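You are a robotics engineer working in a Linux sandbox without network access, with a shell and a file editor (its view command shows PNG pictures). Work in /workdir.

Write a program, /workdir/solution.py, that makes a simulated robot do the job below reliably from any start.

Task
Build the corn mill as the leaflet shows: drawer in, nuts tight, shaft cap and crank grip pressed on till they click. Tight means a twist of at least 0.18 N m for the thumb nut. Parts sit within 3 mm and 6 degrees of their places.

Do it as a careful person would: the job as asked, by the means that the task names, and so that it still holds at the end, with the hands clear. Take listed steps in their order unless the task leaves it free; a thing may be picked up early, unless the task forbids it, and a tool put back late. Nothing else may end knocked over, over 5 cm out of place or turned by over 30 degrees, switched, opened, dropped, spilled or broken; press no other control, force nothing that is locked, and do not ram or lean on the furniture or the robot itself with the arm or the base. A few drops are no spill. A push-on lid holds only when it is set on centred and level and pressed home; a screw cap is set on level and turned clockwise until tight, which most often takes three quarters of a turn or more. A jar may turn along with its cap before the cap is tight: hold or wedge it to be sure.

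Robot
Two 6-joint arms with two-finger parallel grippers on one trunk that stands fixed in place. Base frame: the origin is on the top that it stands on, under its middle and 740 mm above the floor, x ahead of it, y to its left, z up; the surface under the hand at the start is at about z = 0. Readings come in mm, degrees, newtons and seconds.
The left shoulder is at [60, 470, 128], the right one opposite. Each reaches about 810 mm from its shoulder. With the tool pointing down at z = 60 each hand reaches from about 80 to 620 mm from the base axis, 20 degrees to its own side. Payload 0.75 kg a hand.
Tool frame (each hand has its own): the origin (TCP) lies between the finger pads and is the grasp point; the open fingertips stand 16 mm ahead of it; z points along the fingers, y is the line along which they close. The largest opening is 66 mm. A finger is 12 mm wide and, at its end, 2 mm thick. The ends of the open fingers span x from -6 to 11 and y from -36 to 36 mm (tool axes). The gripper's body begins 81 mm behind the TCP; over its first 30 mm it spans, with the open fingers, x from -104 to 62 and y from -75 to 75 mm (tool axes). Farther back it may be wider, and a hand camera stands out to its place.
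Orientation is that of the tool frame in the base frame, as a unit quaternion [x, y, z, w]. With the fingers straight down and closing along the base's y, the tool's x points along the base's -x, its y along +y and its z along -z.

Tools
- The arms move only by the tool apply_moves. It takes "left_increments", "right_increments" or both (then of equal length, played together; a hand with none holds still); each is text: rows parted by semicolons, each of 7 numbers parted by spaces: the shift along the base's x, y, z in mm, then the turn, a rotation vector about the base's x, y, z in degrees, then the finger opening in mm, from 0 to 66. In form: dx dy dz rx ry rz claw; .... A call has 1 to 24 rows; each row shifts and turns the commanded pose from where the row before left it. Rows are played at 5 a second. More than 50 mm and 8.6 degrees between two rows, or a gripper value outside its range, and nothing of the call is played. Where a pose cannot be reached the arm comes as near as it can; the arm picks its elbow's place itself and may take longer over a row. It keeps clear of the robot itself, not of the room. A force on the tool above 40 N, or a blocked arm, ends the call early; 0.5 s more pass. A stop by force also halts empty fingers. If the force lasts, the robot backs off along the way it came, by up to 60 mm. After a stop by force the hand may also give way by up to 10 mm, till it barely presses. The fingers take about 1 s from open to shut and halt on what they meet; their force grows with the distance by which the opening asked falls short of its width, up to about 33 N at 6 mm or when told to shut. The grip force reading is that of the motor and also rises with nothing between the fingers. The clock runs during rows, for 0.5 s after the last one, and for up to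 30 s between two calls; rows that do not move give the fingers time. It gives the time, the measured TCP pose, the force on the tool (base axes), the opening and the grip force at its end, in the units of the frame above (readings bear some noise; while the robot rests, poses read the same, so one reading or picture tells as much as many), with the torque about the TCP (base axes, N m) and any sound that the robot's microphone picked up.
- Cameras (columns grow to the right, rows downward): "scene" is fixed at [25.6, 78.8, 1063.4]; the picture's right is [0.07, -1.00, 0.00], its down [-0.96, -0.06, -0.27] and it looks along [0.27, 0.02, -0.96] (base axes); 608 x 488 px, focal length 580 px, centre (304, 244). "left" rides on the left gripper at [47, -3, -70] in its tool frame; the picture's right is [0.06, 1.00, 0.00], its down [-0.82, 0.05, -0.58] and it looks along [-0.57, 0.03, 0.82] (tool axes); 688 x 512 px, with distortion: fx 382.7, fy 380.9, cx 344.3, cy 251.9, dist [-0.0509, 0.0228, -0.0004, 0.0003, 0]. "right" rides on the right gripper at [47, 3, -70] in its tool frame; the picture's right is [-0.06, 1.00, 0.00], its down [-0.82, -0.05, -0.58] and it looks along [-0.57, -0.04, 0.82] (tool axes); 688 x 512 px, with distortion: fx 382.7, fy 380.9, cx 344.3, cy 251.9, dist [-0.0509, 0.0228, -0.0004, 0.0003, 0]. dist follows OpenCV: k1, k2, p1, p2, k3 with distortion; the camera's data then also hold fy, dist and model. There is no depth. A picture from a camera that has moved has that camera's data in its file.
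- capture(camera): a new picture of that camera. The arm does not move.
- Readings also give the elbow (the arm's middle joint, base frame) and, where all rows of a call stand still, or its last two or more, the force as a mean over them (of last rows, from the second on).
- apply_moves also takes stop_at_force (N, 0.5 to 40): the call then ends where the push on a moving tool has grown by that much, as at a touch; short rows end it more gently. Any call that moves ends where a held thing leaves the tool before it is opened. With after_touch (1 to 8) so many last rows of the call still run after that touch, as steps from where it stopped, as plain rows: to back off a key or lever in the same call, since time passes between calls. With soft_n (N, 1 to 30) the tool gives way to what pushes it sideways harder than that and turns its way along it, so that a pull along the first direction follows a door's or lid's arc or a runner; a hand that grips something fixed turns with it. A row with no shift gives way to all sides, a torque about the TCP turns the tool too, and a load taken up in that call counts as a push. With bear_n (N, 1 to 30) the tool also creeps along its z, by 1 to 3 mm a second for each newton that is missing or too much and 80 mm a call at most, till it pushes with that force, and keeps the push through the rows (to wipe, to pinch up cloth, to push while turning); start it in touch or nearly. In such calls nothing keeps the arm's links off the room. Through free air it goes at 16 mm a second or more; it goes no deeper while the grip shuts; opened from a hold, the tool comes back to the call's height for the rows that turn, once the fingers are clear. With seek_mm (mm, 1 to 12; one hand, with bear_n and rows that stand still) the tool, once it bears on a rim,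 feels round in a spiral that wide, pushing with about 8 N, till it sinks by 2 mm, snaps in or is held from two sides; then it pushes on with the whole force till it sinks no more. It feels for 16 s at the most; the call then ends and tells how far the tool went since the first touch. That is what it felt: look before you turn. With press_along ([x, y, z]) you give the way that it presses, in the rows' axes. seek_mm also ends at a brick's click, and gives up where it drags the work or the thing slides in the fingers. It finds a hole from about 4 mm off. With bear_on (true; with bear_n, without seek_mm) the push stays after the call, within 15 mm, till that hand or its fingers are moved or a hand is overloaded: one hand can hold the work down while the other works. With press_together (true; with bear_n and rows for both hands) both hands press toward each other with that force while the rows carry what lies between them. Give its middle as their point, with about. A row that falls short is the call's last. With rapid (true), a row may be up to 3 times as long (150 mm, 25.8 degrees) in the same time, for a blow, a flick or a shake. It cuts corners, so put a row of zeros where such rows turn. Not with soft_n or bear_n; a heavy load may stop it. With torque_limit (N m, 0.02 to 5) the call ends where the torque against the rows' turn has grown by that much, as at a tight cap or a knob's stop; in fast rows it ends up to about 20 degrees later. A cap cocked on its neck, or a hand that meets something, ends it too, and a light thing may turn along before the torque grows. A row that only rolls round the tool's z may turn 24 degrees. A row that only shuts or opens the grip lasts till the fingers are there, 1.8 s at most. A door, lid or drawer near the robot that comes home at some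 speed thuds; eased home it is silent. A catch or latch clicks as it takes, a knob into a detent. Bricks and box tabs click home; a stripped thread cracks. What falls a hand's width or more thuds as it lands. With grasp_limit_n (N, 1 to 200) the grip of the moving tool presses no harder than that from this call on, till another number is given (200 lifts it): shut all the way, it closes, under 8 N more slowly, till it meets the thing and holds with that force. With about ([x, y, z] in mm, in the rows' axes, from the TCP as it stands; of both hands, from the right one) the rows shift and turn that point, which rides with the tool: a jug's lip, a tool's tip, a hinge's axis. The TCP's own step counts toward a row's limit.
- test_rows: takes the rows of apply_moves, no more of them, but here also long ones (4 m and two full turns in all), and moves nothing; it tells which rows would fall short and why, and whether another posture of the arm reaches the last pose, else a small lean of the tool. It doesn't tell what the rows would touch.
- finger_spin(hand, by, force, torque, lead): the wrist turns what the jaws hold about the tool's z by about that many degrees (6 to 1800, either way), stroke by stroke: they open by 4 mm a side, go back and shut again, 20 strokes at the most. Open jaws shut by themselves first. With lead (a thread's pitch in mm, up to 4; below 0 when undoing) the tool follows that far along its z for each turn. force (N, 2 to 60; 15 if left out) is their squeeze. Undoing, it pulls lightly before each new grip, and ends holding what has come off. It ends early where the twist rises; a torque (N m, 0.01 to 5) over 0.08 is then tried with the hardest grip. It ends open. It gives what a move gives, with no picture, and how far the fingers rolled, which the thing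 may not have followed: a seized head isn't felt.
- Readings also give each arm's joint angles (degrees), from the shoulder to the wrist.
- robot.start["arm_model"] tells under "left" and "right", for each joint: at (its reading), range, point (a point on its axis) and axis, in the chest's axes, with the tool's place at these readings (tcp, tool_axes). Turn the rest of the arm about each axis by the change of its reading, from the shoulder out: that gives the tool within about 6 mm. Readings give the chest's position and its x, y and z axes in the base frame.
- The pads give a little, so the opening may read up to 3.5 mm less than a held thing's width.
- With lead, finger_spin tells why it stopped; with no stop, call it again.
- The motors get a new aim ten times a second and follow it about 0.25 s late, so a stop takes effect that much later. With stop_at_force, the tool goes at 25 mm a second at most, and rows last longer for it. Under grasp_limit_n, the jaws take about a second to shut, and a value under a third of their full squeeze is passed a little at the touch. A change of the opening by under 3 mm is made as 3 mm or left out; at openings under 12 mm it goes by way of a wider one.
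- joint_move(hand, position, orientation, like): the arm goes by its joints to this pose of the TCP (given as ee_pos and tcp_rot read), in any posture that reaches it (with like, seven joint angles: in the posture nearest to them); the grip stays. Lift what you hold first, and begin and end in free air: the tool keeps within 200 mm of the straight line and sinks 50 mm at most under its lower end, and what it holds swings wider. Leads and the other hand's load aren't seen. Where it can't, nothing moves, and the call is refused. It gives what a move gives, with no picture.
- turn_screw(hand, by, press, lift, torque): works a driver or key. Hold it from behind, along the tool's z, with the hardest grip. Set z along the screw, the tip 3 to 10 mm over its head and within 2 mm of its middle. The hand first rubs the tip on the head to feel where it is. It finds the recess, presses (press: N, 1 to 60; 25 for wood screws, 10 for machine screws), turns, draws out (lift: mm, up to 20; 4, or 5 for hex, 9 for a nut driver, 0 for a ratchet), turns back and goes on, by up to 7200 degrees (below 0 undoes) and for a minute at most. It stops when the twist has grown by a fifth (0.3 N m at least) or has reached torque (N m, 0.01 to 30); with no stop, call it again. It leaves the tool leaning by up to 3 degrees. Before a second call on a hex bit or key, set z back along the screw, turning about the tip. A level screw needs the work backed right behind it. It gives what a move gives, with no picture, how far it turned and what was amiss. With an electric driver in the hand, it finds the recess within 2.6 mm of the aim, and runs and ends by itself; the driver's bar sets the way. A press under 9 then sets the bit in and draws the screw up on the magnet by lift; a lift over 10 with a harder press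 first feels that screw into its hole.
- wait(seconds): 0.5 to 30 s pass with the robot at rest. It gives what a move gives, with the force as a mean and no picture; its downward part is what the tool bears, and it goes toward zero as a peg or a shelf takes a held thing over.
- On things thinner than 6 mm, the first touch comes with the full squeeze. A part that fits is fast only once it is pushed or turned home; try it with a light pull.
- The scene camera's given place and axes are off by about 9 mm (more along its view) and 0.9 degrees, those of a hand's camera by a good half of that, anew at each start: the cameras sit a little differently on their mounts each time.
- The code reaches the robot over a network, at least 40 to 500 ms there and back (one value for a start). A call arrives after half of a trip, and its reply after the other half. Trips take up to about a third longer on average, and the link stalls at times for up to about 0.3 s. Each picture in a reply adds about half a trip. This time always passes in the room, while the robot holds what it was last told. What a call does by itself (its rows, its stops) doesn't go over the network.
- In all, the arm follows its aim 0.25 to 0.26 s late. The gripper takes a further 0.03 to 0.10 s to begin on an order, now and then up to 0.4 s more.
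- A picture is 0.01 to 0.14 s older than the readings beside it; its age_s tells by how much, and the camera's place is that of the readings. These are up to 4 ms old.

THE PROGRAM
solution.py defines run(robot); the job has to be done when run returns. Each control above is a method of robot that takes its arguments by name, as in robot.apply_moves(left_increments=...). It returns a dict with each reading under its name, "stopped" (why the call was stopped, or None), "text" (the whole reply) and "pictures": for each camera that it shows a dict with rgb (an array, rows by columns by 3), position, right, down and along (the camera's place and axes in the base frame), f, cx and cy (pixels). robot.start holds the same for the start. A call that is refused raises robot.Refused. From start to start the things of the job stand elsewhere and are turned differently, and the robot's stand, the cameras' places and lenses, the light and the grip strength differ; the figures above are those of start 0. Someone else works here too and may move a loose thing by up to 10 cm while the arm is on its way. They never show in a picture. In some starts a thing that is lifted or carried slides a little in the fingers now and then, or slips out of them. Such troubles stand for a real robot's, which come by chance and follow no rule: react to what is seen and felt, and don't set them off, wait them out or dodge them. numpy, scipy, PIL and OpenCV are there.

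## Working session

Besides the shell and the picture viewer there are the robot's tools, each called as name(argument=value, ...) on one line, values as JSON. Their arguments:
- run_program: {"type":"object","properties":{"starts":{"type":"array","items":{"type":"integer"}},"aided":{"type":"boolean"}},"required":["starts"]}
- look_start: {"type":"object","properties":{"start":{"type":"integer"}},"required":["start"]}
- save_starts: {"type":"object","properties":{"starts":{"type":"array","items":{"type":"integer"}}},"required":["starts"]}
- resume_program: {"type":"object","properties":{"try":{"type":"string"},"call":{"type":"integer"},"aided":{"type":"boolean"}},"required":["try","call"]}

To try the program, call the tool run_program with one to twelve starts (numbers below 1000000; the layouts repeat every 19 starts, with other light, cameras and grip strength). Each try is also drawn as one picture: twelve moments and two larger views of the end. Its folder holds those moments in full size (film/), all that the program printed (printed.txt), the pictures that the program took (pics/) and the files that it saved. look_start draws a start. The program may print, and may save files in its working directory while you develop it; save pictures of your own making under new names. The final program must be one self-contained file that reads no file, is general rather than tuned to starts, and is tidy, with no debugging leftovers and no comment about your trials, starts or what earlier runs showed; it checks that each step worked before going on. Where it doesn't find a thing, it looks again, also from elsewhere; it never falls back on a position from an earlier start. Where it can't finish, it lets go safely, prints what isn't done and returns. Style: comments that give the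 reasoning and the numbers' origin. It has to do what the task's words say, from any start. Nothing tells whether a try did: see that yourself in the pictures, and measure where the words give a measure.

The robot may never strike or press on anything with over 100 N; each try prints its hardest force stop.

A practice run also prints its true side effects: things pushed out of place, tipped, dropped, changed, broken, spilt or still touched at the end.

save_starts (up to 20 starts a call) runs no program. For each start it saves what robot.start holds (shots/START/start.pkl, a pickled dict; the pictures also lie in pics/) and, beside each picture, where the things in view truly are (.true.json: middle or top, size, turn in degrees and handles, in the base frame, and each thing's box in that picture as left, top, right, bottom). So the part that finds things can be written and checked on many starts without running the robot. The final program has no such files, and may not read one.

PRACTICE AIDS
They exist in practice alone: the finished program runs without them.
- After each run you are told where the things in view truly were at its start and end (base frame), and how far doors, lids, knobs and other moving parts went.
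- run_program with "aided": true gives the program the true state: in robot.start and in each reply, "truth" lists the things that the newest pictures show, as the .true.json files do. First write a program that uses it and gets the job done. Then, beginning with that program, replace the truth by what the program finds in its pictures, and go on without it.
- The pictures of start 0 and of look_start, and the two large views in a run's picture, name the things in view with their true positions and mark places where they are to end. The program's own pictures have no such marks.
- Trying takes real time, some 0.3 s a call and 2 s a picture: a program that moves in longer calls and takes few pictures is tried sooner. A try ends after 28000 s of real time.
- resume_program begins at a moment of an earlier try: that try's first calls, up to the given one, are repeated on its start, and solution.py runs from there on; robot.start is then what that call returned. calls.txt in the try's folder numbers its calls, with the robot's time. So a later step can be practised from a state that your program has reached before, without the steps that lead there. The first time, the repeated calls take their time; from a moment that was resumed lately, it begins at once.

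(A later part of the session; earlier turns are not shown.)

```bash
cd /workdir; cat src/50_arm.py src/55_room.py
```

```text
# ------------------------------------------------------------------------------------------- arms

JOINTS = [0, 1, 3, 4, 5, 6]    # the third of the seven readings belongs to no joint


class Trouble(Exception):
    """A step did not go as meant."""


class Chain:
    """An arm's kinematics, from the model that the robot gives at the start."""

    def __init__(self, start, hand):
        model = start["arm_model"][hand]
        chest = pose(np.array(start["chest axes"], float).T, start["chest position"])
        self.at, self.range = (np.array(model[k], float)[JOINTS] for k in ("at", "range"))
        self.points = carry(chest, np.array(model["point"])[JOINTS])
        self.axes = unit(np.array(model["axis"])[JOINTS] @ chest[:3, :3].T)
        u, _, v = np.linalg.svd(np.array(model["tool_axes"]).T)
        self.tool = chest @ pose(u @ v, model["tcp"])
        self.cross = np.array([np.cross(np.eye(3), a) for a in self.axes])

    def forward(self, q):
        """The tool's pose, how it moves with a degree of each joint, and where the joints are."""
        T, points, axes = np.eye(4), np.zeros((6, 3)), np.zeros((6, 3))
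        for k, a in enumerate(np.radians(q - self.at)):
            points[k], axes[k] = T[:3, :3] @ self.points[k] + T[:3, 3], T[:3, :3] @ self.axes[k]
            rot = np.eye(3) + np.sin(a) * self.cross[k] + (1 - np.cos(a)) * self.cross[k] @ self.cross[k]
            T = T @ pose(rot, self.points[k] - rot @ self.points[k])
        T = T @ self.tool
        return T, np.vstack([np.radians(np.cross(axes, T[:3, 3] - points).T), axes.T]), points

    def solve(self, goal, q):
        """The joint angles nearest to q that give this pose, or None."""
        for _ in range(40):
            T, slope, _ = self.forward(q)
            miss = gap(goal, T)
            if np.abs(miss).max() < 0.003:
                return wrap(q)
            step = np.linalg.solve(slope.T @ slope + 1e-4 * np.eye(6), slope.T @ miss)
            q = q + step * min(1.0, 15 / np.abs(step).max())
        return None


class Arm:
    """One arm. Its joints rest anywhere within a band of friction round their orders, so it keeps
    track of that band and orders each joint to the band's far side. `errors` holds what the
    pictures have told about the readings: six joint offsets and the camera's misplacement."""

    def __init__(self, robot, hand):
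        self.robot, self.hand = robot, hand
        self.chain = Chain(robot.start, hand)
        self.shoulder = self.chain.points[1]
        self.errors = np.zeros(12)
        self.mount = None                                         # the camera's pose in the tool frame
        self.held, self.hold = None, None                         # a thing, and its pose in the tool frame
        self.band = np.array([0.1, 0.7, 0.1, 0.15, 0.15, 0.1])    # half widths, degrees
        self.droop = np.zeros(6)                                  # the band's middle less the order
        self.snaps = 0                                            # how often something was heard to snap in
        self.take(robot.start)
        self.order, self.claw = self.q.copy(), min(self.width, 66.0)

    def take(self, reply):
        self.reply = reply
        self.snaps += any(word in str(reply.get("heard")) for word in ("snap", "click"))
        self.read = pose(Rotation.from_quat(reply[self.hand + "_tcp_rot"]).as_matrix(), reply[self.hand + "_ee_pos"])
        self.width = reply[self.hand + "_grip_width"]
        self.force = np.array(reply[self.hand + "_force"], float)
        self.twist = reply[self.hand + "_wrist_torque"][2]
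        # The TCP's place is read more finely than the joints, so it refines them.
        q = np.array(reply[self.hand + "_joint angles"], float)[JOINTS]
        T, slope, _ = self.chain.forward(q)
        self.q = q + np.linalg.pinv(slope[:3]) @ (self.read[:3, 3] - T[:3, 3])
        return reply

    def truly(self, q):
        """Where the tool is when the joints read q."""
        return self.chain.forward(q + self.errors[:6])[0] @ nudged(np.eye(4), self.errors[6:])

    @property
    def tool(self):
        return self.truly(self.q)

    def range_to(self, point):
        return float(np.linalg.norm((point - self.shoulder)[:2]))

    def joints_for(self, goal, stretch=594.0):
        """The readings at which the tool has this pose, or None. The wrist, 200 mm behind the TCP,
        is kept within `stretch` of the shoulder; the straight arm would give 606 mm."""
        wrist = carry(goal, (0, 0, -200))
        if np.linalg.norm(wrist - self.shoulder) > stretch or self.range_to(wrist) < 110:
            return None
        # Start from an elbow-up posture that faces the goal.
        near = np.array([bearing(wrist - self.shoulder) * self.chain.axes[0, 2], 0, 80, 0, 80, 0.0])
        T, slope, _ = self.chain.forward(near)
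        near[5] = gap(goal, T)[3:] @ slope[3:, 5]
        q = self.chain.solve(goal @ inverse(nudged(np.eye(4), self.errors[6:])), near)
        if q is None:
            return None
        q = q - self.errors[:6]
        inside = np.all((q > self.chain.range[:, 0] + 4) & (q < self.chain.range[:, 1] - 4))
        return q if inside and q[4] > 15 else None

    def call(self, name, **arguments):
        try:
            return self.take(getattr(self.robot, name)(**arguments))
        except self.robot.Refused as refusal:
            self.order = self.q - self.droop
            raise Trouble(f"the robot refused a move: {refusal}") from refusal

    def play(self, steps, claw=None, **options):
        """Play rows of six numbers each; tell why they were stopped, if they were."""
        self.claw = self.claw if claw is None else float(np.clip(claw, 0, 66))
        rows = [" ".join(f"{x:.3f}" for x in (*step, self.claw)) for step in steps]
        for k in range(0, len(rows), 24):
            reply = self.call("apply_moves", **{self.hand + "_increments": ";".join(rows[k:k + 24])}, **options)
            if reply["stopped"]:
                note("stopped", reply["stopped"], self.width, self.force)
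                self.order = self.q.copy()
                if self.held is not None:
                    self.call("wait", seconds=1.0)    # time for the fingers to shut, if they are empty
                break
        if self.held is not None and self.claw == 0 and self.width < 0.8:
            thing, self.held = self.held, None
            thing.place = self.tool @ self.hold
            thing.lose()
            raise Trouble(f"the {thing.kind.name} slipped out of the {self.hand} hand")
        return reply["stopped"]

    def between(self, a, b, shares):
        """Poses on the way from joints a to joints b. The TCP goes straight, and the tool turns as
        it would if all joints moved evenly, which keeps the wrist within its range."""
        first, last = (self.chain.forward(q)[0][:3, 3] for q in (a, b))
        return [pose(self.chain.forward(a + s * (b - a))[0][:3, :3], first + s * (last - first)) for s in shares]

    def steer(self, q, pace=45.0, learn=True, **options):
        """Go to where the joints read q, easing in and out, by `pace` mm a row at most."""
        way = np.where(np.abs(q - self.q) > 0.04, np.sign(q - self.q), 0)
        order = np.where(way != 0, q - self.droop + way * self.band, self.order)
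        marks = self.between(self.order, order, np.linspace(0, 1, 9))
        steps = np.array([gap(b, a) for a, b in zip(marks, marks[1:])]).reshape(8, 2, 3)
        length, angle = 8 * np.linalg.norm(steps, axis=2).max(axis=0)
        s = np.linspace(0, 1, 2 + int(1.5 * max(length / pace, angle / 8.2)))
        poses = self.between(self.order, order, s * s * (3 - 2 * s))
        before, self.order = self.q, order
        stopped = self.play([gap(b, a) for a, b in zip(poses, poses[1:])] + [np.zeros(6)], **options)
        if learn and not stopped:
            self.learn(before, way)
        return stopped

    def learn(self, before, way):
        lag = self.q - self.order
        moved = (self.q - before) * way > 0.05
        middle = np.where(moved, lag + way * self.band, np.clip(self.droop, lag - self.band, lag + self.band))
        # After a long move the load is a new one; after a short one half the miss is chance.
        self.droop = self.droop + (middle - self.droop) * (1.0 if np.abs(self.q - before).max() > 6 else 0.5)

    def move(self, goal, pace=45.0, **options):
        q = self.joints_for(goal, 601.0)
        if q is None:
            raise Trouble(f"the {self.hand} hand cannot reach {np.round(goal[:3, 3])}")
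        return self.steer(q, pace, **options)

    def go(self, goal, pace=45.0, **options):
        """A move that has to run to its end."""
        stopped = self.move(goal, pace, **options)
        if stopped:
            raise Trouble(f"the {self.hand} hand was stopped: {stopped}")

    def settle(self, goal, point=(0, 0, 16), within=0.6, tries=6):
        """Creep up to a pose till a point of the tool frame is that near its place, sideways."""
        for _ in range(tries):
            miss = carry(goal, point) - carry(self.tool, point)
            if np.hypot(*miss[:2]) < within and abs(miss[2]) < 1 + within and np.abs(gap(goal, self.tool)[3:]).max() < 0.4 + within / 2:
                break
            self.go(goal, 20)

    def advance(self, goal, way, step, give, press=False, learn=True):
        """Go on to a pose in short steps along `way`; with `press`, till something bears against
        the hand. Tell how far short of the pose it came. The arm gives by about 1 mm a newton,
        so it is taken as held up once it lags by `give` mm."""
        lead = left = (goal - self.tool)[:3, 3] @ way
        while True:
            lead, droop = max(lead - step, -give - 3 if press else min(-1.0, lead - 2)), self.droop
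            self.go(shifted(goal, -lead * way), 14, learn=learn)
            left = (goal - self.tool)[:3, 3] @ way
            if left - lead > 2:
                self.droop = droop
            if left - lead > give or left < (-3 if press else 1) or lead <= -give - 3:
                return left

    def relax(self):
        """Stop pushing: order the joints to where they are."""
        poses = self.between(self.order, self.q - self.droop, (0, 0.5, 1))
        self.order = self.q - self.droop
        self.play([gap(b, a) for a, b in zip(poses, poses[1:])])

    def roll(self, angle, step=23.5, **options):
        """Turn the hand about its own axis, by the last joint alone."""
        rows = max(1, int(np.ceil(abs(angle) / step)))
        axis = self.chain.forward(self.order)[1][3:, 5]
        self.order = self.order + np.r_[np.zeros(5), angle]
        return self.play([np.r_[0, 0, 0, axis * angle / rows]] * rows + [np.zeros(6)], **options)

    def grip(self, claw):
        self.play([np.zeros(6)], claw)
        return self.width


# -------------------------------------------------------------------------------------- clearance

# Blocks are rows of x, y, yaw, half length, half width, corner radius and top.
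MAST = [(0, 0, 0, 0, 0, 52, 70), (0, 0, 0, 0, 0, 34, 130), (-35, 0, 0, 0, 0, 30, 240), (-80, 0, 0, 0, 0, 30, 700)]


class Thing:
    """One real part or tray: where it was last seen, and whether it sits in the mill."""

    def __init__(self, kind, place=None):
        self.kind, self.place = kind, place
        self.seat = None       # its pose in the mill, once it is on it
        self.rest = None       # where it stood last on the table
        self.haunt = None      # once it is lost, a block within which it will be

    @property
    def fitted(self):
        return self.seat is not None

    @property
    def upright(self):
        return lean_of(self.place) < 20

    def lose(self, top=0.0):
        wide = np.linalg.norm(skin(self.kind)[:, :2], axis=1).max()
        self.haunt = np.array([*self.at[:2], 0, 0, 0, 100 + wide, max(top, self.kind.height + 4, min(2 * wide, 90))])
        self.place = self.seat = None

    @property
    def at(self):
        return self.place[:3, 3]

    def seen_as(self):
        return self.kind.shape.at(self.place)

    def blocks(self, place=None):
        place = self.place if place is None else place
        b = self.kind.blocks
        if place is None:
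            return np.array([(0, 0, 0, 0, 0, 999, self.kind.height + 4) if self.haunt is None else self.haunt])
        if lean_of(place) > 20:
            # Lying, it is covered by discs.
            p = carry(place, skin(self.kind))
            return np.c_[p[:, :2], np.zeros((len(p), 3)), np.full(len(p), 4.0), p[:, 2]]
        p = carry(place, np.c_[b[:, :2], b[:, 5]])
        return np.c_[p[:, :2], np.full(len(b), yaw_of(place)), b[:, 2:5], p[:, 2]]


@functools.lru_cache(None)
def skin(kind):
    """Points round a part's blocks, from its foot to their tops."""
    out = []
    for x, y, a, b, r, top in kind.blocks:
        us, vs = (np.linspace(-h, h, 1 + int(np.ceil(h / 6))) for h in (a, b))
        edge = [(u, v) for u in us for v in vs if abs(u) == a or abs(v) == b]
        ring = circle(0, 0, 0, r, max(4, int(r / 1.5)))[:-1, :2]
        flat = (np.array(edge)[:, None] + ring).reshape(-1, 2) + (x, y)
        out += [np.c_[flat, np.full(len(flat), z)] for z in np.linspace(0, top, 2 + int(top / 35))]
    return np.vstack(out)


@functools.lru_cache(None)
def hand_skin(width):
    """Points on the underside of a hand (tool frame): the wedge-shaped fingers, the rail that
    they run on, the housing beyond it and the camera before it."""
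    def sheet(x0, x1, y, z):
        return [(u, v, z) for u in np.linspace(x0, x1, 1 + int((x1 - x0) / 9)) for v in np.linspace(-y, y, 1 + int(y / 4.5))]
    points = sheet(-35, 30, 76, -81) + sheet(-105, -35, 30, -81) + sheet(36, 63, 16, -58)
    for up in (0, 5, 10, 17, 25, 35, 45, 55, 70, 85):
        for x in np.linspace(max(-2 - 0.37 * up, -30), min(9 + 0.22 * up, 25), 3 + up // 15):
            points += [(x, side * (width / 2 + y), 16 - up) for side in (-1, 1) for y in (0, min(2 + 0.44 * up, 38))]
    return np.array(points)


def rooms(points, blocks):
    """How far each point stays clear of the blocks (below 0: it lies in one)."""
    d = points[..., None, :2] - blocks[:, :2]
    c, s = np.cos(np.radians(blocks[:, 2])), np.sin(np.radians(blocks[:, 2]))
    u = np.abs(d[..., 0] * c + d[..., 1] * s) - blocks[:, 3]
    v = np.abs(d[..., 1] * c - d[..., 0] * s) - blocks[:, 4]
    beside = np.hypot(np.maximum(u, 0), np.maximum(v, 0)) + np.minimum(np.maximum(u, v), 0) - blocks[:, 5]
    return np.maximum(beside, points[..., None, 2] - blocks[:, 6]).min(axis=-1, initial=np.inf)


def room(points, blocks):
    return float(rooms(points, blocks).min())


def table_room(points, blocks):
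    """The same along the table, whatever the heights."""
    return rooms(points * (1, 1, 0) - 999 * UP, blocks)


def grid(xs, ys):
    return np.array([(x, y, 0.0) for x in xs for y in ys])


def arm_room(arm, q, blocks):
    """The same for the wrist and the forearm, taken as 45 mm thick round their middle line."""
    T, _, joints = arm.chain.forward(q + arm.errors[:6])
    line = np.vstack([np.linspace(joints[2], joints[4], 12), np.linspace(joints[4], carry(T, (0, 0, -130)), 4)])
    return room(line, blocks) - 45
```

```bash
cd /workdir; sed -n 344,352p runs/026_start48/notes.txt | cut -c1-200; grep -n "stopped" runs/026_start48/notes.txt runs/026_start46/notes.txt | cut -c1-220; cat src/72_look.py; sed -n 1,99p src/40_parts.py
```

```text
1193 held crank 0.70 153 20.40 [0.2 0.0 0.3 0.0 2.7 0.5]
1198 put -1.39 [-8.2 -5.3 19.7]
1201 ## DROP burr shaft
1206 sight burr shaft 0.74 84 [-1.1 2.4 0.0 -0.0 -0.1 0.0] 0.99
1218 held burr shaft 0.66 34 7.30 [-57.0 3.0 -9.9 -1.5 -26.4 -0.0]
1218 TROUBLE the right hand cannot reach [270.  -0. 126.]
1218 TROUBLE the right hand has no free way to [270.  -0. 135.]
1218 TROUBLE the right hand has no free way to [270.  -0. 135.]
1218 TROUBLE the right hand has no free way to [270.  -0. 135.]
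runs/026_start48/notes.txt:36:58 stopped stopped in row 4 (left hand): the force on the tool passed its limit at 40 N (the readings are from after the  7.70 [-13.4 21.1 -6.7]
runs/026_start48/notes.txt:38:60 stopped stopped in row 5 (left hand): the force on the tool passed its limit at 40 N (the readings are from after the  7.70 [-13.0 20.6 -6.9]
runs/026_start48/notes.txt:40:62 stopped stopped in row 6 (left hand): the force on the tool passed its limit at 40 N (the readings are from after the  7.70 [-11.8 20.0 -8.1]
runs/026_start48/notes.txt:42:64 stopped stopped in row 6 (left hand): the force on the tool passed its limit at 40 N (the readings are from after the  7.70 [-13.1 21.0 -6.9]
runs/026_start48/notes.txt:44:66 stopped stopped in row 6 (left hand): the force on the tool passed its limit at 40 N (the readings are from after the  7.70 [-11.6 18.9 -7.2]
runs/026_start48/notes.txt:46:68 stopped stopped in row 7 (left hand): the force on the tool passed its limit at 40 N (the readings are from after the  7.70 [-12.3 20.3 -6.6]
runs/026_start48/notes.txt:48:70 stopped stopped in row 5 (left hand): the force on the tool passed its limit at 40 N (the readings are from after the  7.70 [-10.3 16.5 -7.6]
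runs/026_start48/notes.txt:50:72 stopped stopped in row 6 (left hand): the force on the tool passed its limit at 40 N (the readings are from after the  7.70 [-6.6 10.6 -4.2]
runs/026_start48/notes.txt:52:73 stopped stopped in row 6 (left hand): the held thing left the tool; the commanded pose is now the measured one 0.00 [5.0 -8.9 3.7]
runs/026_start46/notes.txt:44:72 stopped stopped in row 7 (left hand): the held thing left the tool; the commanded pose is now the measured one 0.00 [0.0 -0.6 -0.4]
runs/026_start46/notes.txt:54:94 stopped stopped in row 6 (left hand): the held thing left the tool; the commanded pose is now the measured one 0.00 [-1.0 -0.6 0.2]
runs/026_start46/notes.txt:188:733 stopped stopped in row 1 (left hand): the force on the tool passed its limit at 40 N (the readings are from after the  17.60 [5.6 -6.9 -1.7]


# ---------------------------------------------------------------------------------------- looking

def doubt_at(place, pivot, along, about):
    """The covariance of a pose that may be off along and about the axes of `pivot`."""
    M = lever(place[:3, 3] - pivot[:3, 3]) @ np.kron(np.eye(2), pivot[:3, :3])
    return M @ np.diag(np.r_[along, about] ** 2.0) @ M.T


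def levelled(place, z=None):
    return upright(*place[:2, 3], place[2, 3] if z is None else z, yaw_of(place))


def moved_on_top(guess, found, kind):
    """The guess, shifted and turned on its level top as the found pose is."""
    spin = 0 if kind.round and abs(guess[2, 2]) > 0.9 else gap(found, guess)[5]
    return pose(turn(spin * UP) @ guess[:3, :3], (*found[:2, 3], guess[2, 3]))


def colour_share(view, kind, place):
    pixels = view.pixels_of(kind.shape, place)
    return view.read(view.coloured(LOOKS[kind][0]), pixels).mean() if len(pixels) else 0.0


class Lookout(Bench):
    """Measures things that are about where they are expected."""

    def __init__(self, robot):
        super().__init__(robot)
        self.survey, self.mark = Survey(self.arms), None

    def view_of(self, arm, point, side=0.0, drop=200.0):
        """A pose, `drop` above a point, from which the hand's camera shows it just below the
        fingertips, or farther up between them where the arm cannot get that near."""
        out, blocks = bearing(point - arm.shoulder) + side, self.blocks()
        for back in (0, 20, 40, 70, 100, 140, -40, -80):
            for lean in (0, 12, 24):
                tool = pointing(point + drop * UP - (0.43 * drop + back + 3.5 * lean) * heading(out), out, lean)
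                if arm.joints_for(tool) is not None and self.clear(arm, tool, 66, blocks) > 15:
                    return tool
        return None

    def look_at(self, arm, point, side=0.0, drop=200.0):
        """A picture of a point, or None if the hand cannot get to see it from that side."""
        tool = self.view_of(arm, point, side, drop)
        if tool is None:
            return None
        self.clear_for(arm)
        self.rise(arm)
        if self.route(arm, tool, 66) is None:
            return None
        self.travel(arm, tool, 66 if arm.held is None else None)
        return snap(arm)

    def screens(self, view, *without):
        """The shapes that may hide something in this picture."""
        held = view.arm.held
        things = [t for t in [self.mill] + self.parts if (t.fitted or t is self.mill) and t.place is not None and t not in without]
        shapes = [t.seen_as() for t in things if np.linalg.norm((t.at - view.eye)[:2]) < 400]
        return shapes + ([] if held is None or held in without else [held.kind.shape.at(view.tool @ view.arm.hold)])

    def put_mill(self, place):
        for part in self.parts:
            if part.seat is not None:
                part.place = place @ part.seat
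        self.mill.place = place

    def lose_mill(self):
        self.mill.lose(max([ROD_TOP] + [part.blocks()[:, 6].max() for part in self.parts if part.fitted]))

    def mill_shapes(self):
        """The body, and its deck alone, each with the parts on it as things that merely hide."""
        fitted = [part.kind.shape.at(part.seat, 0.0) for part in self.parts if part.fitted]
        return Shape([BODY] + fitted), Shape([DECK_SHAPE] + fitted)

    def sight_mill(self, view, loose=False):
        """Measure the mill's body in a picture, which also teaches the arm its reading errors.
        Tell whether it was there, or None if the picture could not show enough of it."""
        guess, (body, deck) = self.mill.place if self.mark is None else self.mark.place, self.mill_shapes()
        behind = self.screens(view, self.mill, *(part for part in self.parts if part.fitted))
        if len(view.outline(body, guess, behind, 4.0)[0]) < 45:
            return None
        doubt = 4 * self.survey.unsure(view.arm, guess[:3, 3]) + np.diag([1.5, 1.5, 0.5, 0.2, 0.2, 1.0]) ** 2
        found = Fit(guess) if loose else fit([view], body, guess, doubt, behind, (8, 5, 3, 2))
        if found.share < 0.6:
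            found = lock_on(view, body, deck, guess, doubt + np.diag([30, 30, 0, 0, 0, 10]) ** 2, 45, behind)
        note("mill", found.share, found.count, gap(found.place, guess), view=view, items=[(body, found.place, behind)])
        if found.share < 0.55 or found.count < 25:
            return False
        off = gap(found.place, guess)
        if self.mark is None or off @ np.linalg.solve(doubt, off) > 12:
            self.mark = Mark(levelled(found.place, 0.0))    # it stands somewhere new
        self.survey.add(view, self.mark, found)
        # The picture moves with the arm's corrected pose. The mill is then taken just as this
        # picture shows it, which leaves the arm's play out of the moves that follow.
        self.put_mill(view.arm.tool @ inverse(view.tool) @ found.place)
        view.tool, view.place = view.arm.tool, view.arm.tool @ view.arm.mount
        return True

    def checked(self, view):
        """That picture, after the mill has been measured anew in it, if it shows."""
        if self.sight_mill(view) is False:
            self.lose_mill()
            raise Trouble("the mill is not where it was")
        return view

    def mill_picture(self, arm):
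        return self.checked(snap(arm))

    def study_mill(self, arm, sides, loose=False):
        """Measure the mill from several sides; tell in how many pictures it was found."""
        seen = 0
        for side in sides:
            view = self.look_at(arm, self.mill.at + 60 * UP, side, 215)
            seen += view is not None and bool(self.sight_mill(view, loose and not seen))
        return seen

    def sight(self, view, thing, reach=14.0):
        """Measure a loose thing that is about where it was seen last."""
        guess, shape = thing.place, thing.kind.shape
        behind = self.screens(view, thing)
        start = slide(view, shape, guess, reach, behind, (0,) if thing.kind.round and thing.upright else (-6, 0, 6))[0]
        doubt = self.survey.unsure(view.arm, guess[:3, 3]) + np.diag([reach, reach, 0.5, 0.3, 0.3, 6.0]) ** 2
        found = fit([view], shape, guess, doubt, behind, (6, 4, 3, 2), start, size_doubt=0.01)
        colour = colour_share(view, thing.kind, found.place)
        note("sight " + thing.kind.name, found.share, found.count, gap(found.place, guess), colour, view=view, items=[(shape, found.place, behind)])
        # White on cream, or wood on wood, shows few edges; the right colour then makes up for some.
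        if found.share < 0.42 - 0.12 * (colour > 0.6) or found.count < 12:
            return False
        thing.place = moved_on_top(guess, found.place, thing.kind)
        thing.place[2, 3] = found.place[2, 3]
        return True

    def sight_held(self, view):
        """Measure how the held thing lies between the fingers; tell whether it was seen there."""
        arm = view.arm
        shape, guess = arm.held.kind.shape, view.tool @ arm.hold
        pads, behind = view.tool @ pose(at=(3, 0, 10)), self.screens(view, arm.held)
        doubt = doubt_at(guess, pads, (1.5, 0.7, 1.0), (1.0, 1.5, 1.0))
        found = fit([view], shape, guess, doubt, behind, (8, 5, 3, 2, 2), size_doubt=0.01)
        doubt = doubt_at(guess, pads, (5.0, 1.5, 6.0), (3.0, 12.0, 3.0))
        for tip, swung in [(0, 0), (4, 0), (-4, 0)] + [(0, way * angle) for angle in (6, 13, 21, 30) for way in (-1, 1)]:
            if found.share > 0.6:
                break
            # It may have slid or swung in the grip.
            start = nudged(guess, np.r_[0, 0, 0, pads[:3, :2] @ (tip, swung)], pads[:3, 3])
            other = fit([view], shape, guess, doubt, behind, (8, 5, 3, 2, 2), slide(view, shape, start, 12, behind)[0], size_doubt=0.01)
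            if other.share > found.share + 0.12:
                found = other
        note("held " + arm.held.kind.name, found.share, found.count, arm.width, gap(inverse(view.tool) @ found.place, arm.hold), view=view, items=[(shape, found.place, behind)])
        if found.share > 0.35:
            arm.hold = inverse(view.tool) @ found.place
        return found.share > 0.35

    def check_held(self, view):
        if not self.sight_held(view):
            raise Trouble(f"the {view.arm.held.kind.name} is not seen between the fingers")

    def sight_fitted(self, view, thing):
        """The best fit of a part on its pin, at its seat or stuck above it."""
        guess, behind, shape = thing.place, self.screens(view, thing), thing.kind.shape
        doubt = np.diag([1.0, 1.0, 6.0, 2.0, 2.0, 3.0]) ** 2
        tries = [fit([view], shape, guess, doubt, behind, (5, 3, 2), shifted(guess, z * UP), size_doubt=0.01) for z in (0, 4, 8, 13, 19, 26)]
        found = max(tries, key=lambda f: f.share - 0.008 * abs(f.place[2, 3] - guess[2, 3]))
        note("fitted " + thing.kind.name, found.share, found.count, gap(found.place, guess), view=view, items=[(shape, found.place, behind)])
        return found

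    def best_of(self, view, thing, places):
        """Which of some places a picture agrees with best for a thing, and how well."""
        behind, scores = self.screens(view, thing), []
        for place in places:
            points, runs, weights = view.outline(thing.kind.shape, place, behind, 3.0)
            scores.append(view.agreement(carry(place, points), runs @ place[:3, :3].T, weights, 0.8) * (len(points) > 20))
        return int(np.argmax(scores)), max(scores)


# ------------------------------------------------------------------------------------ the mill's parts

ROD, ROD_TOP, PIN_TOP, DECK, THROW = 58.1, 184.0, 104.0, 75.5, 80.0
DECK_SHAPE = Shape([box(-73, 73, -67, 67, 66, DECK, crease=0.3),
                    Lathe([(30, DECK), (30, 83.5, 0.5), (25.3, 83.5, 0.5), (25.3, DECK, -1)], weight=0.5)])
BODY = Shape([
    DECK_SHAPE,
    box(-78, 78, -65, 73, 2, 13.5, bevel=3, foot=0.3, weight=0.6),
    box(-69.7, -53.3, -65, 65, 12.5, 67, crease=0.5, weight=0.6),
    box(53.3, 69.7, -65, 65, 12.5, 67, crease=0.5, weight=0.6),
    box(-54, 54, 53, 65, 12.5, 67, weight=0),
    Lathe([(3.8, 73, -1), (3.8, PIN_TOP - 2), (2.3, PIN_TOP), (0, PIN_TOP)], weight=0.5),
    Line([(-69.7, 65, 13.5), (69.7, 65, 13.5)], (0, 1, 0), 0.5),
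    *(Line([(s * 53.3, -65, 13.5), (s * 69.7, -65, 13.5)], (0, -1, 0), 0.5) for s in (-1, 1)),
    *(Line([(s * 69.7, -65, 13.5), (s * 69.7, 65, 13.5)], (s, 0, 0), 0.5) for s in (-1, 1)),
    *(Lathe([(3.8, DECK), (3.8, ROD_TOP - 2), (2.6, ROD_TOP), (0, ROD_TOP)], pose(at=(s * ROD, 0, 0))) for s in (-1, 1))])


def tube(radius, bore, height):
    return Lathe([(bore, 0, -1), (radius, 0), (radius, height, 0.5), (bore, height, 0.7), (bore, 0, -1)])


def pointing(at, yaw, lean=0.0, toward=None):
    """A tool pose with the fingers down and the camera looking along the bearing yaw. The
    fingertips are then swung out by lean, toward that bearing unless another is given."""
    out = heading(yaw if toward is None else toward)
    return pose(turn(lean * np.cross(out, UP)) @ turn([0, 0, yaw]) @ np.diag([-1.0, 1.0, -1.0]), at)


def pinch(at, yaw, lean=0.0, toward=None):
    """The tool pose that has the middle of the fingertips' ends at a point."""
    return pointing(at, yaw, lean, toward) @ pose(at=(-3.5, 0, -16))


def round_holds(tips, step=15, leans=(0, 12, 24)):
    """Ways to take a turned part, with the fingertips `tips` above its foot. A leaning hand
    turns about a point 6 mm up the pads, so that they stay on the part."""
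    return [pinch((0, 0, tips + 6), yaw, lean) @ pose(at=(0, 0, 6)) for lean in leans for yaw in range(0, 360, step)]


class Kind:
    """What is known of a part: its shape (origin at its foot, as it stands in the mill), the room
    that it takes (blocks: x, y, half length, half width, corner radius, top), the width at
    which it is held, the tool poses that hold it, and the turn after which it is the same again."""

    def __init__(self, name, shape, blocks, width=0.0, holds=(), period=360.0):
        self.name, self.shape, self.width, self.holds, self.period = name, shape, width, holds, period
        self.blocks = np.array(blocks, float).reshape(-1, 6)
        self.height, self.round = self.blocks[:, 5].max(), period < 20


def turned(name, solid, width, holds, period=15.0):
    return Kind(name, Shape([solid]), [(0, 0, 0, 0, *solid.rz.max(axis=0))], width, holds, period)


MILL = Kind("mill body", BODY, [(0, 4, 75, 66, 3, 13.5), (0, 0, 72, 66, 1, DECK), (0, 0, 0, 0, 30, 83.5),
                                (0, 0, 0, 0, 3.8, PIN_TOP), (ROD, 0, 0, 0, 3.8, ROD_TOP), (-ROD, 0, 0, 0, 3.8, ROD_TOP)])
DRAWER = Kind("drawer", Shape([
    Shape([box(-51, 51, -47.3, 70.5, 0, 48.6, bevel=1.2, crease=0.2, foot=0.6)], hides=False),
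    *(box(*wall, 0.5, 48.5, weight=0) for wall in ((-50, 50, -47, -44), (-50, 50, 66.5, 69.5), (-50, -47, -47, 69), (47, 50, -47, 69))),
    box(-50, 50, -47, 69, 0.5, 3.6, weight=0),
    *(Line([(-47, -44, z), (47, -44, z), (47, 66.5, z), (-47, 66.5, z), (-47, -44, z)], weight=0.5) for z in (3.7, 49)),
    Lathe([(4.3, 0), (4.3, 9, -1), (10.9, 10.5), (10.9, 19.7, 0.3), (8.2, 22.7), (0, 22.7)], pose(turn([90, 0, 0]), (0, -47, 26.4)))]),
    [(0, 11, 50, 58, 1, 49), (0, -59, 0, 0, 11, 36)], 4.0,
    [pinch((side * 23, -46, 25), 90 + side * 90) for side in (-1, 1)])
SPRING = turned("spring", Lathe([(5.1, 0, -1), (6.8, 0), (7.8, 1), (7.8, 13), (6.8, 14), (5.1, 13, 0.7), (5.1, 0, -1)]),
                15.6, round_holds(5))
SHAFT = Kind("burr shaft", Shape([Lathe([(0, 0), (15.1, 0), (8.6, 26.3, 0.5), (4.9, 26.3, -1), (4.9, 100.3), (4.3, 100.3, -1),
                                         (4.3, 113.7), (2.9, 113.7, -1), (2.9, 124.5), (1.9, 126), (0, 126)])]),
             [(0, 0, 0, 0, 15, 27), (0, 0, 0, 0, 4.8, 126)], 7.2, round_holds(102.5), 15.0)
RING = turned("ring burr", Lathe([(16, 0, -1), (23.8, 0), (23.8, 40, 0.5), (18, 40, 0.4), (16, 38, 0.7), (16, 0, -1)]),
              47.6, round_holds(31))
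HOPPER = Kind("hopper", Shape([Lathe([(24.5, 0, 0.5), (27.9, 0), (27.9, 32, -1), (43.6, 59), (43.6, 64, 0.3), (40.5, 64, 0.5),
                                      (40.5, 60, -1), (24.5, 32.3, 0.5), (24.5, 0, -1)])]),
              [(0, 0, 0, 0, 43.6, 64)], 4.5,
              [pinch(heading(side) * 34.2 + 44.3 * UP, side + way, 22.7, side + 180) for side in range(0, 360, 15) for way in (-90, 90)], 15.0)
PILLAR = turned("pillar", tube(7.9, 5.2, 78), 15.8, round_holds(61))
BRIDGE = Kind("bridge", Shape([box(-72, 72, -12, 12, 0, 12, crease=0.3, foot=0.6), Line(circle(0, 0, 12, 5.7)),
                               Line(circle(ROD, 0, 12, 4.9)), Line(circle(-ROD, 0, 12, 4.9))]),
              [(0, 0, 71, 11, 1, 12)], 24.0, [pinch((0, 0, 2.5), yaw) for yaw in (0, 180)], 180.0)
NUT = turned("thumb nut", tube(12.4, 4.1, 16), 25.0, [hold @ pose(at=(3.5, 0, 0)) for hold in round_holds(4)])
COLLAR = turned("collar", tube(16.7, 5.4, 22), 33.4, round_holds(8))
CRANK = Kind("crank", Shape([
    Lathe([(0, 0), (10.9, 0), (10.9, 16, 0.4), (0, 16)]), Line(circle(0, 0, 16, 4.7, 6)),
    Prism([(5, 6.9), (5, -6.9)] + [(81 + 6.9 * np.sin(a), -6.9 * np.cos(a)) for a in np.radians(range(0, 181, 30))],
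          0, 8, bevel=0.8, foot=0.6),
    Lathe([(3.9, 8), (3.9, 23), (3.2, 24), (0, 24)], pose(at=(THROW, 0, 0)))]),
    [(0, 0, 0, 0, 10.9, 16), (43, 0, 38, 0, 6.9, 8), (THROW, 0, 0, 0, 3.9, 24)], 21.8,
    [pointing((0, 0, 19.5), yaw) for yaw in (0, 180)])
GRIP = turned("crank grip", Lathe([(0, 0), (10.9, 0), (10.9, 18, -1), (15, 22), (15, 32, 0.3), (9, 37), (0, 37)]),
              30.0, round_holds(19))
CAP = turned("shaft cap", Lathe([(0, 0), (9, 0), (9, 13.2), (5, 17), (0, 17)]), 17.8, round_holds(4.5))


TRAY = Kind("tray", None, [(0, 0, 132, 92, 18, 12)], period=180.0)
TRAY_FLOOR = 4.0
KIT = (DRAWER, SPRING, SHAFT, RING, HOPPER, PILLAR, PILLAR, BRIDGE, NUT, NUT, COLLAR, CRANK, GRIP, CAP)
```

```bash
cd /workdir; ls runs/026_start48/dbg | tail -3; ls runs/027_start61/pics | tail -4; python3 - <<'E'
import cv2,glob,numpy as np
a=cv2.imread(sorted(glob.glob('/workdir/runs/026_start48/dbg/1218*'))[-1]); a=cv2.resize(a,None,fx=.5,fy=.5,interpolation=cv2.INTER_AREA)
b=cv2.imread(sorted(glob.glob('/workdir/runs/027_start61/pics/*right.png'))[-1])
cv2.imwrite('/tmp/a.png',np.hstack([a,b]))
E
cat runs/027_start61/pics/$(ls runs/027_start61/pics | grep json | tail -1) | head -c 600
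```

```text
1193_175_held_crank.jpg
1206_176_sight_burr_shaft.jpg
1218_177_held_burr_shaft.jpg
322_right.json
322_right.png
332_right.json
332_right.png
{"position": [257.9, -29.7, 203.2], "right": [-0.8469, 0.5311, 0.0262], "down": [0.4308, 0.6564, 0.6193], "along": [0.3117, 0.5358, -0.7847], "f": 382.7, "cx": 344.3, "cy": 251.9, "fy": 380.9, "dist": [-0.0509, 0.0228, -0.0004, 0.0003, 0], "model": "radial", "age_s": 0.035}
```

View /tmp/a.png

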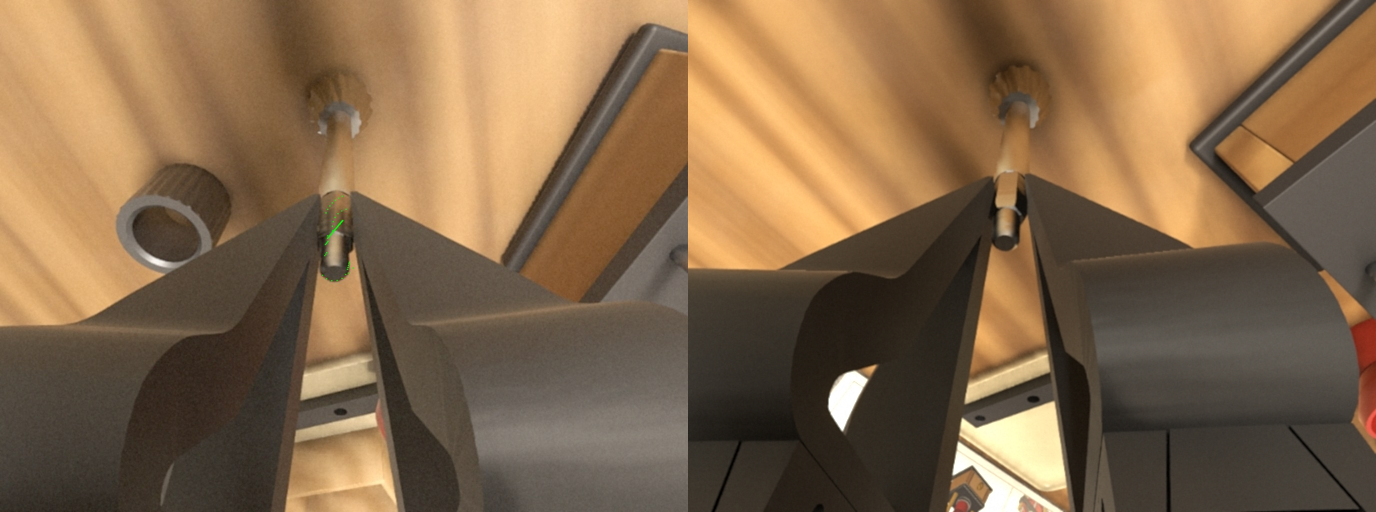

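```bash
cd /workdir; cat src/30_view.py; cat dev/rep.py
```

```text
# --------------------------------------------------------------------------------------- pictures

class View:
    """A picture with its camera. `hidden` marks what the robot's own fingers cover."""

    def __init__(self, picture, place=None):
        self.rgb = np.asarray(picture["rgb"])[:, :, :3].astype(np.float32)
        self.focal = np.array([picture["f"], picture.get("fy", picture["f"])], float)
        self.centre = np.array([picture["cx"], picture["cy"]], float) - 0.5
        self.dist = np.array(picture.get("dist", [0] * 5), float)
        if place is None:
            u, _, v = np.linalg.svd(np.column_stack([picture[k] for k in ("right", "down", "along")]))
            place = pose(u @ v, picture["position"])
        self.place = place
        self.hidden = np.zeros(self.rgb.shape[:2], bool)
        self.smooth = cv2.GaussianBlur(self.rgb, (0, 0), 0.6)
        self.slants = {}

    @property
    def eye(self):
        return self.place[:3, 3]

    def project(self, points):
        p = (points - self.eye) @ self.place[:3, :3]
        x, y = (p[..., k] / np.maximum(p[..., 2], 1.0) for k in (0, 1))
        k1, k2, p1, p2, k3 = self.dist
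        r = np.minimum(x * x + y * y, 2.0)
        grow = 1 + r * (k1 + r * (k2 + r * k3))
        return np.stack([x * grow + 2 * p1 * x * y + p2 * (r + 2 * x * x),
                         y * grow + p1 * (r + 2 * y * y) + 2 * p2 * x * y], axis=-1) * self.focal + self.centre

    def rays(self, pixels):
        flat = (np.asarray(pixels, float).reshape(-1, 1, 2) - self.centre) / self.focal
        flat = cv2.undistortPoints(flat, np.eye(3), self.dist)[:, 0]
        return unit(np.c_[flat, np.ones(len(flat))] @ self.place[:3, :3].T)

    def on_level(self, pixels, z):
        rays = self.rays(pixels)
        return self.eye + rays * ((z - self.eye[2]) / np.minimum(rays[:, 2], -1e-3))[:, None]

    def shows(self, pixels, margin=4):
        (h, w), u, v = self.hidden.shape, pixels[..., 0], pixels[..., 1]
        return (u >= margin) & (u < w - margin) & (v >= margin) & (v < h - margin) & ~self.read(self.hidden, pixels)

    def slant(self, blur):
        """Per pixel, the direction of the edge there (as cosine and sine of twice its angle), of
        length 1 at a clear edge whatever the light, and near 0 in grain and soft shadow."""
        if blur not in self.slants:
            log = cv2.GaussianBlur(np.log(self.rgb + 14), (0, 0), 0.9)
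            gx, gy = (cv2.Scharr(log, cv2.CV_32F, *d, scale=1 / 32) for d in ((1, 0), (0, 1)))
            power = (gx * gx + gy * gy).sum(axis=2) + 0.055 ** 2
            both = np.dstack([(gx * gx - gy * gy).sum(axis=2), (2 * gx * gy).sum(axis=2)]) / power[..., None]
            self.slants[blur] = cv2.GaussianBlur(both, (0, 0), blur) if blur else both
        return self.slants[blur]

    def tint(self):
        """Per pixel ln(red / green), ln(blue / green) and ln(green). The camera's colour cast, and
        half of its exposure, are taken out by bringing the table's wood to one colour."""
        red, green, blue = np.moveaxis(np.log(self.smooth + 4), 2, 0)
        tint = np.dstack([red - green, blue - green, green])
        wood = (np.abs(red - blue - 0.88) < 0.3) & (green > 4.3)
        if wood.mean() > 0.08:
            tint -= ((np.median(tint[wood], axis=0) - (0.35, -0.47, 4.9)) * (1, 1, 0.5)).astype(np.float32)
        return tint

    def coloured(self, colour):
        least, most = np.array(colour, float).T
        return cv2.inRange(self.tint, least, most) > 0

    def read(self, image, pixels):
        u, v = np.rint(pixels[..., 0]).astype(int), np.rint(pixels[..., 1]).astype(int)
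        return image[np.clip(v, 0, image.shape[0] - 1), np.clip(u, 0, image.shape[1] - 1)]

    def cover(self, shape, place):
        """The pixels within a shape's convex outline."""
        points = self.outline(shape, place, (), 8.0, False)[0]
        points = carry(place, points)
        points = points[unit(points - self.eye) @ self.place[:3, 2] > 0.55]
        mask = np.zeros(self.hidden.shape, np.uint8)
        if len(points) > 2:
            cv2.fillConvexPoly(mask, cv2.convexHull(np.rint(self.project(points)).astype(np.int32)), 1)
        return mask > 0

    def pixels_of(self, shape, place):
        """Some hundred of the pixels that a shape fills."""
        v, u = np.nonzero(self.cover(shape, place) & ~self.hidden)
        pixels = np.c_[u, v][::1 + len(u) // 400]
        if not len(pixels):
            return pixels
        return pixels[shape.at(place).blocks(np.tile(self.eye, (len(pixels), 1)), self.rays(pixels))]

    def outline(self, shape, place, behind=(), spacing=5.0, framed=True):
        """The edges of a shape that this picture should show: points, directions and weights."""
        eye = carry(inverse(place), self.eye)
        points, runs, weights = shape.edges(eye, spacing * np.linalg.norm(eye) / self.focal[0])
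        keep = (weights > 0) & (self.shows(self.project(carry(place, points))) | (not framed))
        points, runs, weights = points[keep], runs[keep], weights[keep]
        keep = ~shape.blocks(points, unit(eye - points))
        world = carry(place, points)
        for other in behind:
            keep &= ~other.blocks(world, unit(self.eye - world))
        return points[keep], runs[keep], weights[keep]

    def trace(self, points, runs):
        """Pixels of edge points, the edges' normals there, and how many pixels a mm of edge takes."""
        pixels = self.project(points)
        along = (self.project(points + 0.1 * runs) - pixels) * 10
        return pixels, unit(along)[..., ::-1] * (1, -1), np.linalg.norm(along, axis=-1)

    def edges_near(self, pixels, normals, reach):
        """How far along each normal the best edge lies, and its contrast (0 where there is none)."""
        s = np.arange(-reach - 1.0, reach + 1.25, 0.5)
        line = pixels[:, None] + s[:, None] * normals[:, None]
        across = normals[:, None, ::-1] * (1, -1)
        colour = sum(cv2.remap(self.smooth, (line + k * across).astype(np.float32), None, cv2.INTER_LINEAR)
                     for k in (-1.5, 0, 1.5)) / 3
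        change = np.linalg.norm(colour[:, 2:] - colour[:, :-2], axis=2)
        contrast = (change / (np.linalg.norm(colour[:, 1:-1], axis=2) + 40))[:, 1:-1]
        before, here, after = change[:, :-2], change[:, 1:-1], change[:, 2:]
        peaks = (here >= before) & (here > after) & self.shows(line[:, 2:-2], 1)
        merit = peaks * np.sqrt(contrast) * np.exp(-0.5 * (s[2:-2] / (0.6 * reach)) ** 2)
        k = np.arange(len(pixels)), merit.argmax(axis=1)
        fine = 0.25 * (before[k] - after[k]) / np.minimum(before[k] - 2 * here[k] + after[k], -1e-6)
        return s[2:-2][k[1]] + np.clip(fine, -0.25, 0.25), contrast[k] * peaks[k]

    def agreement(self, points, runs, weights, blur=1.5, least=0.5):
        """How well edges lie on the picture's; points and runs may hold many trial places at once."""
        pixels, normals, _ = self.trace(points, runs)
        seen = self.shows(pixels) * weights
        slant, (nx, ny) = self.read(self.slant(blur), pixels), np.moveaxis(normals, -1, 0)
        match = slant[..., 0] * (nx * nx - ny * ny) + slant[..., 1] * 2 * nx * ny
        return (match * seen).sum(axis=-1) / np.maximum(seen.sum(axis=-1), least * weights.sum() + 1e-9)


class Fit:
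    """A shape's pose as found in pictures, the share of its edges that were there, how many
    edge points that was, and what they tell about the pose (an inverse covariance)."""

    def __init__(self, place, share=0.0, count=0, known=None):
        self.place, self.share, self.count, self.known = place, share, count, known


def fit(views, shape, guess, doubt, behind=(), reaches=(8, 5, 3, 2, 2), start=None, spacing=4.0, size_doubt=0.0):
    """Move a shape till its edges lie on those of the pictures. doubt is how far the guess may be
    off: along x, y, z and about them, or a whole covariance."""
    doubt = np.asarray(doubt, float)
    prior = np.linalg.inv(doubt) if doubt.ndim == 2 else np.diag(doubt ** -2)
    result = Fit(guess if start is None else start)
    for reach in reaches:
        found = []
        for view in views:
            points, runs, weights = view.outline(shape, result.place, behind, spacing)
            if len(points) < 4:
                continue
            pixels, normals, size = view.trace(carry(result.place, points), runs @ result.place[:3, :3].T)
            # Close by, a shape is not true to a pixel; there misses are counted in half millimetres.
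            zoom = np.clip(np.median(size) / 2, 1, 2.2)
            offset, contrast = view.edges_near(pixels, normals, round(reach * zoom))
            # An edge seen nearly end on has its points crowded together.
            weights = weights * np.minimum(size / (np.median(size) + 1e-9), 1)
            found.append((view, points, pixels + offset[:, None] * normals, normals / zoom, weights,
                          np.clip((contrast - 0.02) / 0.06, 0, 1)))
        if not found:
            return Fit(result.place)
        weights, clear = (np.concatenate([f[k] for f in found]) for k in (4, 5))

        def misses(place):
            return np.concatenate([((v.project(carry(place, p)) - at) * n).sum(axis=1) for v, p, at, n, _, _ in found])

        place = result.place
        for _ in range(3):
            miss = misses(place)
            slope = np.column_stack([(misses(nudged(place, 0.02 * e)) - miss) / 0.02 for e in np.eye(6)])
            # Neighbouring edge points err alike, so each counts as good to 1.5 pixels only.
            trust = weights * clear / (1 + (miss / (0.3 * reach)) ** 2) ** 2 / 1.5 ** 2
            known, pull = slope.T @ (slope * trust[:, None]), slope.T @ (trust * miss)
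            if len(views) == 1:
                # A thing that is a little smaller than its shape would seem farther away.
                farther = np.r_[(place[:3, 3] - views[0].eye) * size_doubt, 0, 0, 0]
                taken = np.outer(known @ farther, farther) / (1 + farther @ known @ farther)
                known, pull = known - taken @ known, pull - taken @ pull
            step = np.linalg.solve(known + prior, -pull - prior @ gap(place, guess))
            place = nudged(place, step)
        met = weights * (clear > 0.3) * (np.abs(misses(place)) < 1.1)
        result = Fit(place, met.sum() / (weights.sum() + 1e-9), int(met.sum()), known)
    return result


def slide(view, shape, guess, reach, behind=(), yaws=(0,), blur=1.5):
    """The best place for a shape within `reach` mm across the line of sight, and its agreement."""
    sight = guess[:3, 3] - view.eye
    step = 1.3 * blur * np.linalg.norm(sight) / view.focal[0]
    a = unit(np.cross(sight, view.place[:3, 1]))
    grid = np.arange(-int(reach / step), int(reach / step) + 1) * step
    shifts = (grid[:, None, None] * a + grid[None, :, None] * unit(np.cross(sight, a))).reshape(-1, 3)
    best = (guess, -1.0)
    for yaw in yaws:
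        place = nudged(guess, np.array([0, 0, 0, 0, 0, yaw], float))
        points, runs, weights = view.outline(shape, place, behind, 7.0)
        if len(points) < 6:
            continue
        score = view.agreement(carry(place, points) + shifts[:, None], runs @ place[:3, :3].T, weights, blur, 0.8)
        k = (score * (1 - 0.12 * (shifts ** 2).sum(axis=1) / reach ** 2)).argmax()
        if score[k] > best[1]:
            best = (shifted(place, shifts[k]), float(score[k]))
    return best


def fingers(width):
    """The edges of the two fingers that a hand camera sees against the room (tool frame)."""
    lines = []
    for side in (-1, 1):
        def spot(x, y, z):
            return x, side * (y + width / 2), z
        lines += [Line([spot(8.8, -0.1, 16), spot(-1.1, -0.1, 16)], (1, 0, -1)),
                  Line([spot(-1.1, -0.1, 16), spot(-18.0, 4.64, -30.3)], (1, 0, -1)),
                  Line([spot(8.8, 1.9, 16), spot(16.1, 17.8, -20.3)], (1, 0, -1))]
    return Shape(lines)


def hide_fingers(view, tool, width):
    rim = np.array([(8.8, -0.1, 16), (8.8, 1.9, 16), (16.1, 17.8, -20.3), (22.4, 19, -40), (24, 50, -40)])
    back = np.array([(-28, 7.5, -58), (-18.0, 4.64, -30.3), (-1.1, -0.1, 16)])
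    mask = np.zeros(view.hidden.shape, np.uint8)
    for side in (-1, 1):
        a, b = (view.project(carry(tool, (p + (0, width / 2, 0)) * (1, side, 1))) for p in (rim, back))
        corners = [(344 + side * 2000, a[-1, 1]), (344 + side * 2000, 2000), (b[0, 0], 2000)]
        cv2.fillPoly(mask, [np.rint(np.vstack([a, corners, b])).astype(np.int32)], 1)
    view.hidden = cv2.dilate(mask, np.ones((7, 7), np.uint8)) > 0

"""replay of recorded fits: recs(run,pat) -> list of dict(view,found,args,n,run)"""
import sys; sys.path.insert(0,'/workdir/dev')
import devlib; from devlib import *
def fits(d):
    out=[]
    if not os.path.exists(d+'/fits.pkl'): return out
    with open(d+'/fits.pkl','rb') as f:
        while True:
            try: out.append(pickle.load(f))
            except EOFError: return out
def recs(run,*pats,most=999):
    out=[]
    for d in sorted(glob.glob(f'/workdir/runs/{run}*')):
        F=[f for f in fits(d) if any(str(f['name']).startswith(p) for p in pats)][:most]
        if not F or not os.path.exists(d+'/log.pkl'): continue
        L=pickle.load(open(d+'/log.pkl','rb'))
        for f in F:
            i=f['i']
            while f['hand'] not in L[i][2].get('pictures',{}): i-=1
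            p=dict(L[i][2]['pictures'][f['hand']]); p['rgb']=cv2.imdecode(p['rgb'],1) if p['rgb'].ndim<3 else p['rgb']
            v=View(p,f['place']); v.tool=f['tool']; hide_fingers(v,v.tool,f['width'])
            f.update(view=v,run=os.path.basename(d),truth=L[i][2].get('truth',[]),reply=L[i][2]); out.append(f)
    return out
def calib(make,par,sig,obs,reaches=(4,3,2,2,2)):
    names=list(sig); p0=dict(par); par=dict(par)
    for reach in reaches:
        H=np.diag([sig[n]**-2. for n in names]); g=np.array([(par[n]-p0[n])/sig[n]**2 for n in names]); keep=[]; allm=[]
        sh={k:make({**par,**({k:par[k]+1e-3} if k else {})}) for k in [None]+names}
        for o in obs:
            pl=o.setdefault('place',o['guess']); view=o['view']
            eye=carry(inverse(pl),view.eye); step=4*np.linalg.norm(eye)/view.focal[0]; s=sh[None]
            P,T,w=s.edges(eye,step); px=view.project(carry(pl,P))
            k=(w>0)&view.shows(px)&~s.blocks(P,unit(eye-P))
            for b in o.get('behind',()): k&=~b.blocks(carry(pl,P),unit(view.eye-carry(pl,P)))
            if k.sum()<4: keep.append(None); continue
            px,n,size=view.trace(carry(pl,P[k]),T[k]@pl[:3,:3].T); off,con=view.edges_near(px,n,reach)
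            f=lambda pl,P:((view.project(carry(pl,P))-px)*n).sum(1)
            A=np.column_stack([f(nudged(pl,.02*e),P[k])/.02 for e in np.eye(6)]); b=[]
            for nm in names:
                P2=sh[nm].edges(eye,step)[0]; d=f(pl,P2[k])/1e-3 if len(P2)==len(P) else 0*off
                b.append(np.where(np.abs(d)<100,d,0))
            B=np.column_stack(b); M=-off
            W=w[k]*np.minimum(size/np.median(size),1)*np.clip((con-.02)/.06,0,1)/(1+(off/(.3*reach))**2)**2/1.5**2
            pr=np.diag(np.asarray(o['doubt'],float)**-2)
            Haa=A.T@(A*W[:,None])+pr; Hab=A.T@(B*W[:,None]); ga=A.T@(W*M)+pr@gap(pl,o['guess'])
            X=np.linalg.solve(Haa,np.c_[Hab,ga]); H=H+B.T@(B*W[:,None])-Hab.T@X[:,:-1]; g=g+B.T@(W*M)-Hab.T@X[:,-1]; keep.append(X)
            o['share']=np.mean((np.abs(M)<1)&(con>.038)); allm.append(M)
        d=-np.linalg.solve(H,g)
        for n,x in zip(names,d): par[n]+=x
        for o,X in zip(obs,keep):
            if X is not None: o['place']=nudged(o['place'],-X[:,-1]-X[:,:-1]@d)
    sd=np.sqrt(np.diag(np.linalg.inv(H)))
    print(len(obs),'share',np.mean([o.get('share',0) for o in obs]).round(2),' '.join(f'{n}={par[n]:.2f}({s:.2f})' for n,s in zip(names,sd)))
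    return par
def show(items,size=400,cols=4,scale=3,pad=20,gam=.7):
    """items: (view,shape,place)"""
    tiles([draw(v,[(s,p)],scale,'auto',gam,pad)[::-1,::-1].copy() for v,s,p in items],'/tmp/a.png',size,cols)
```

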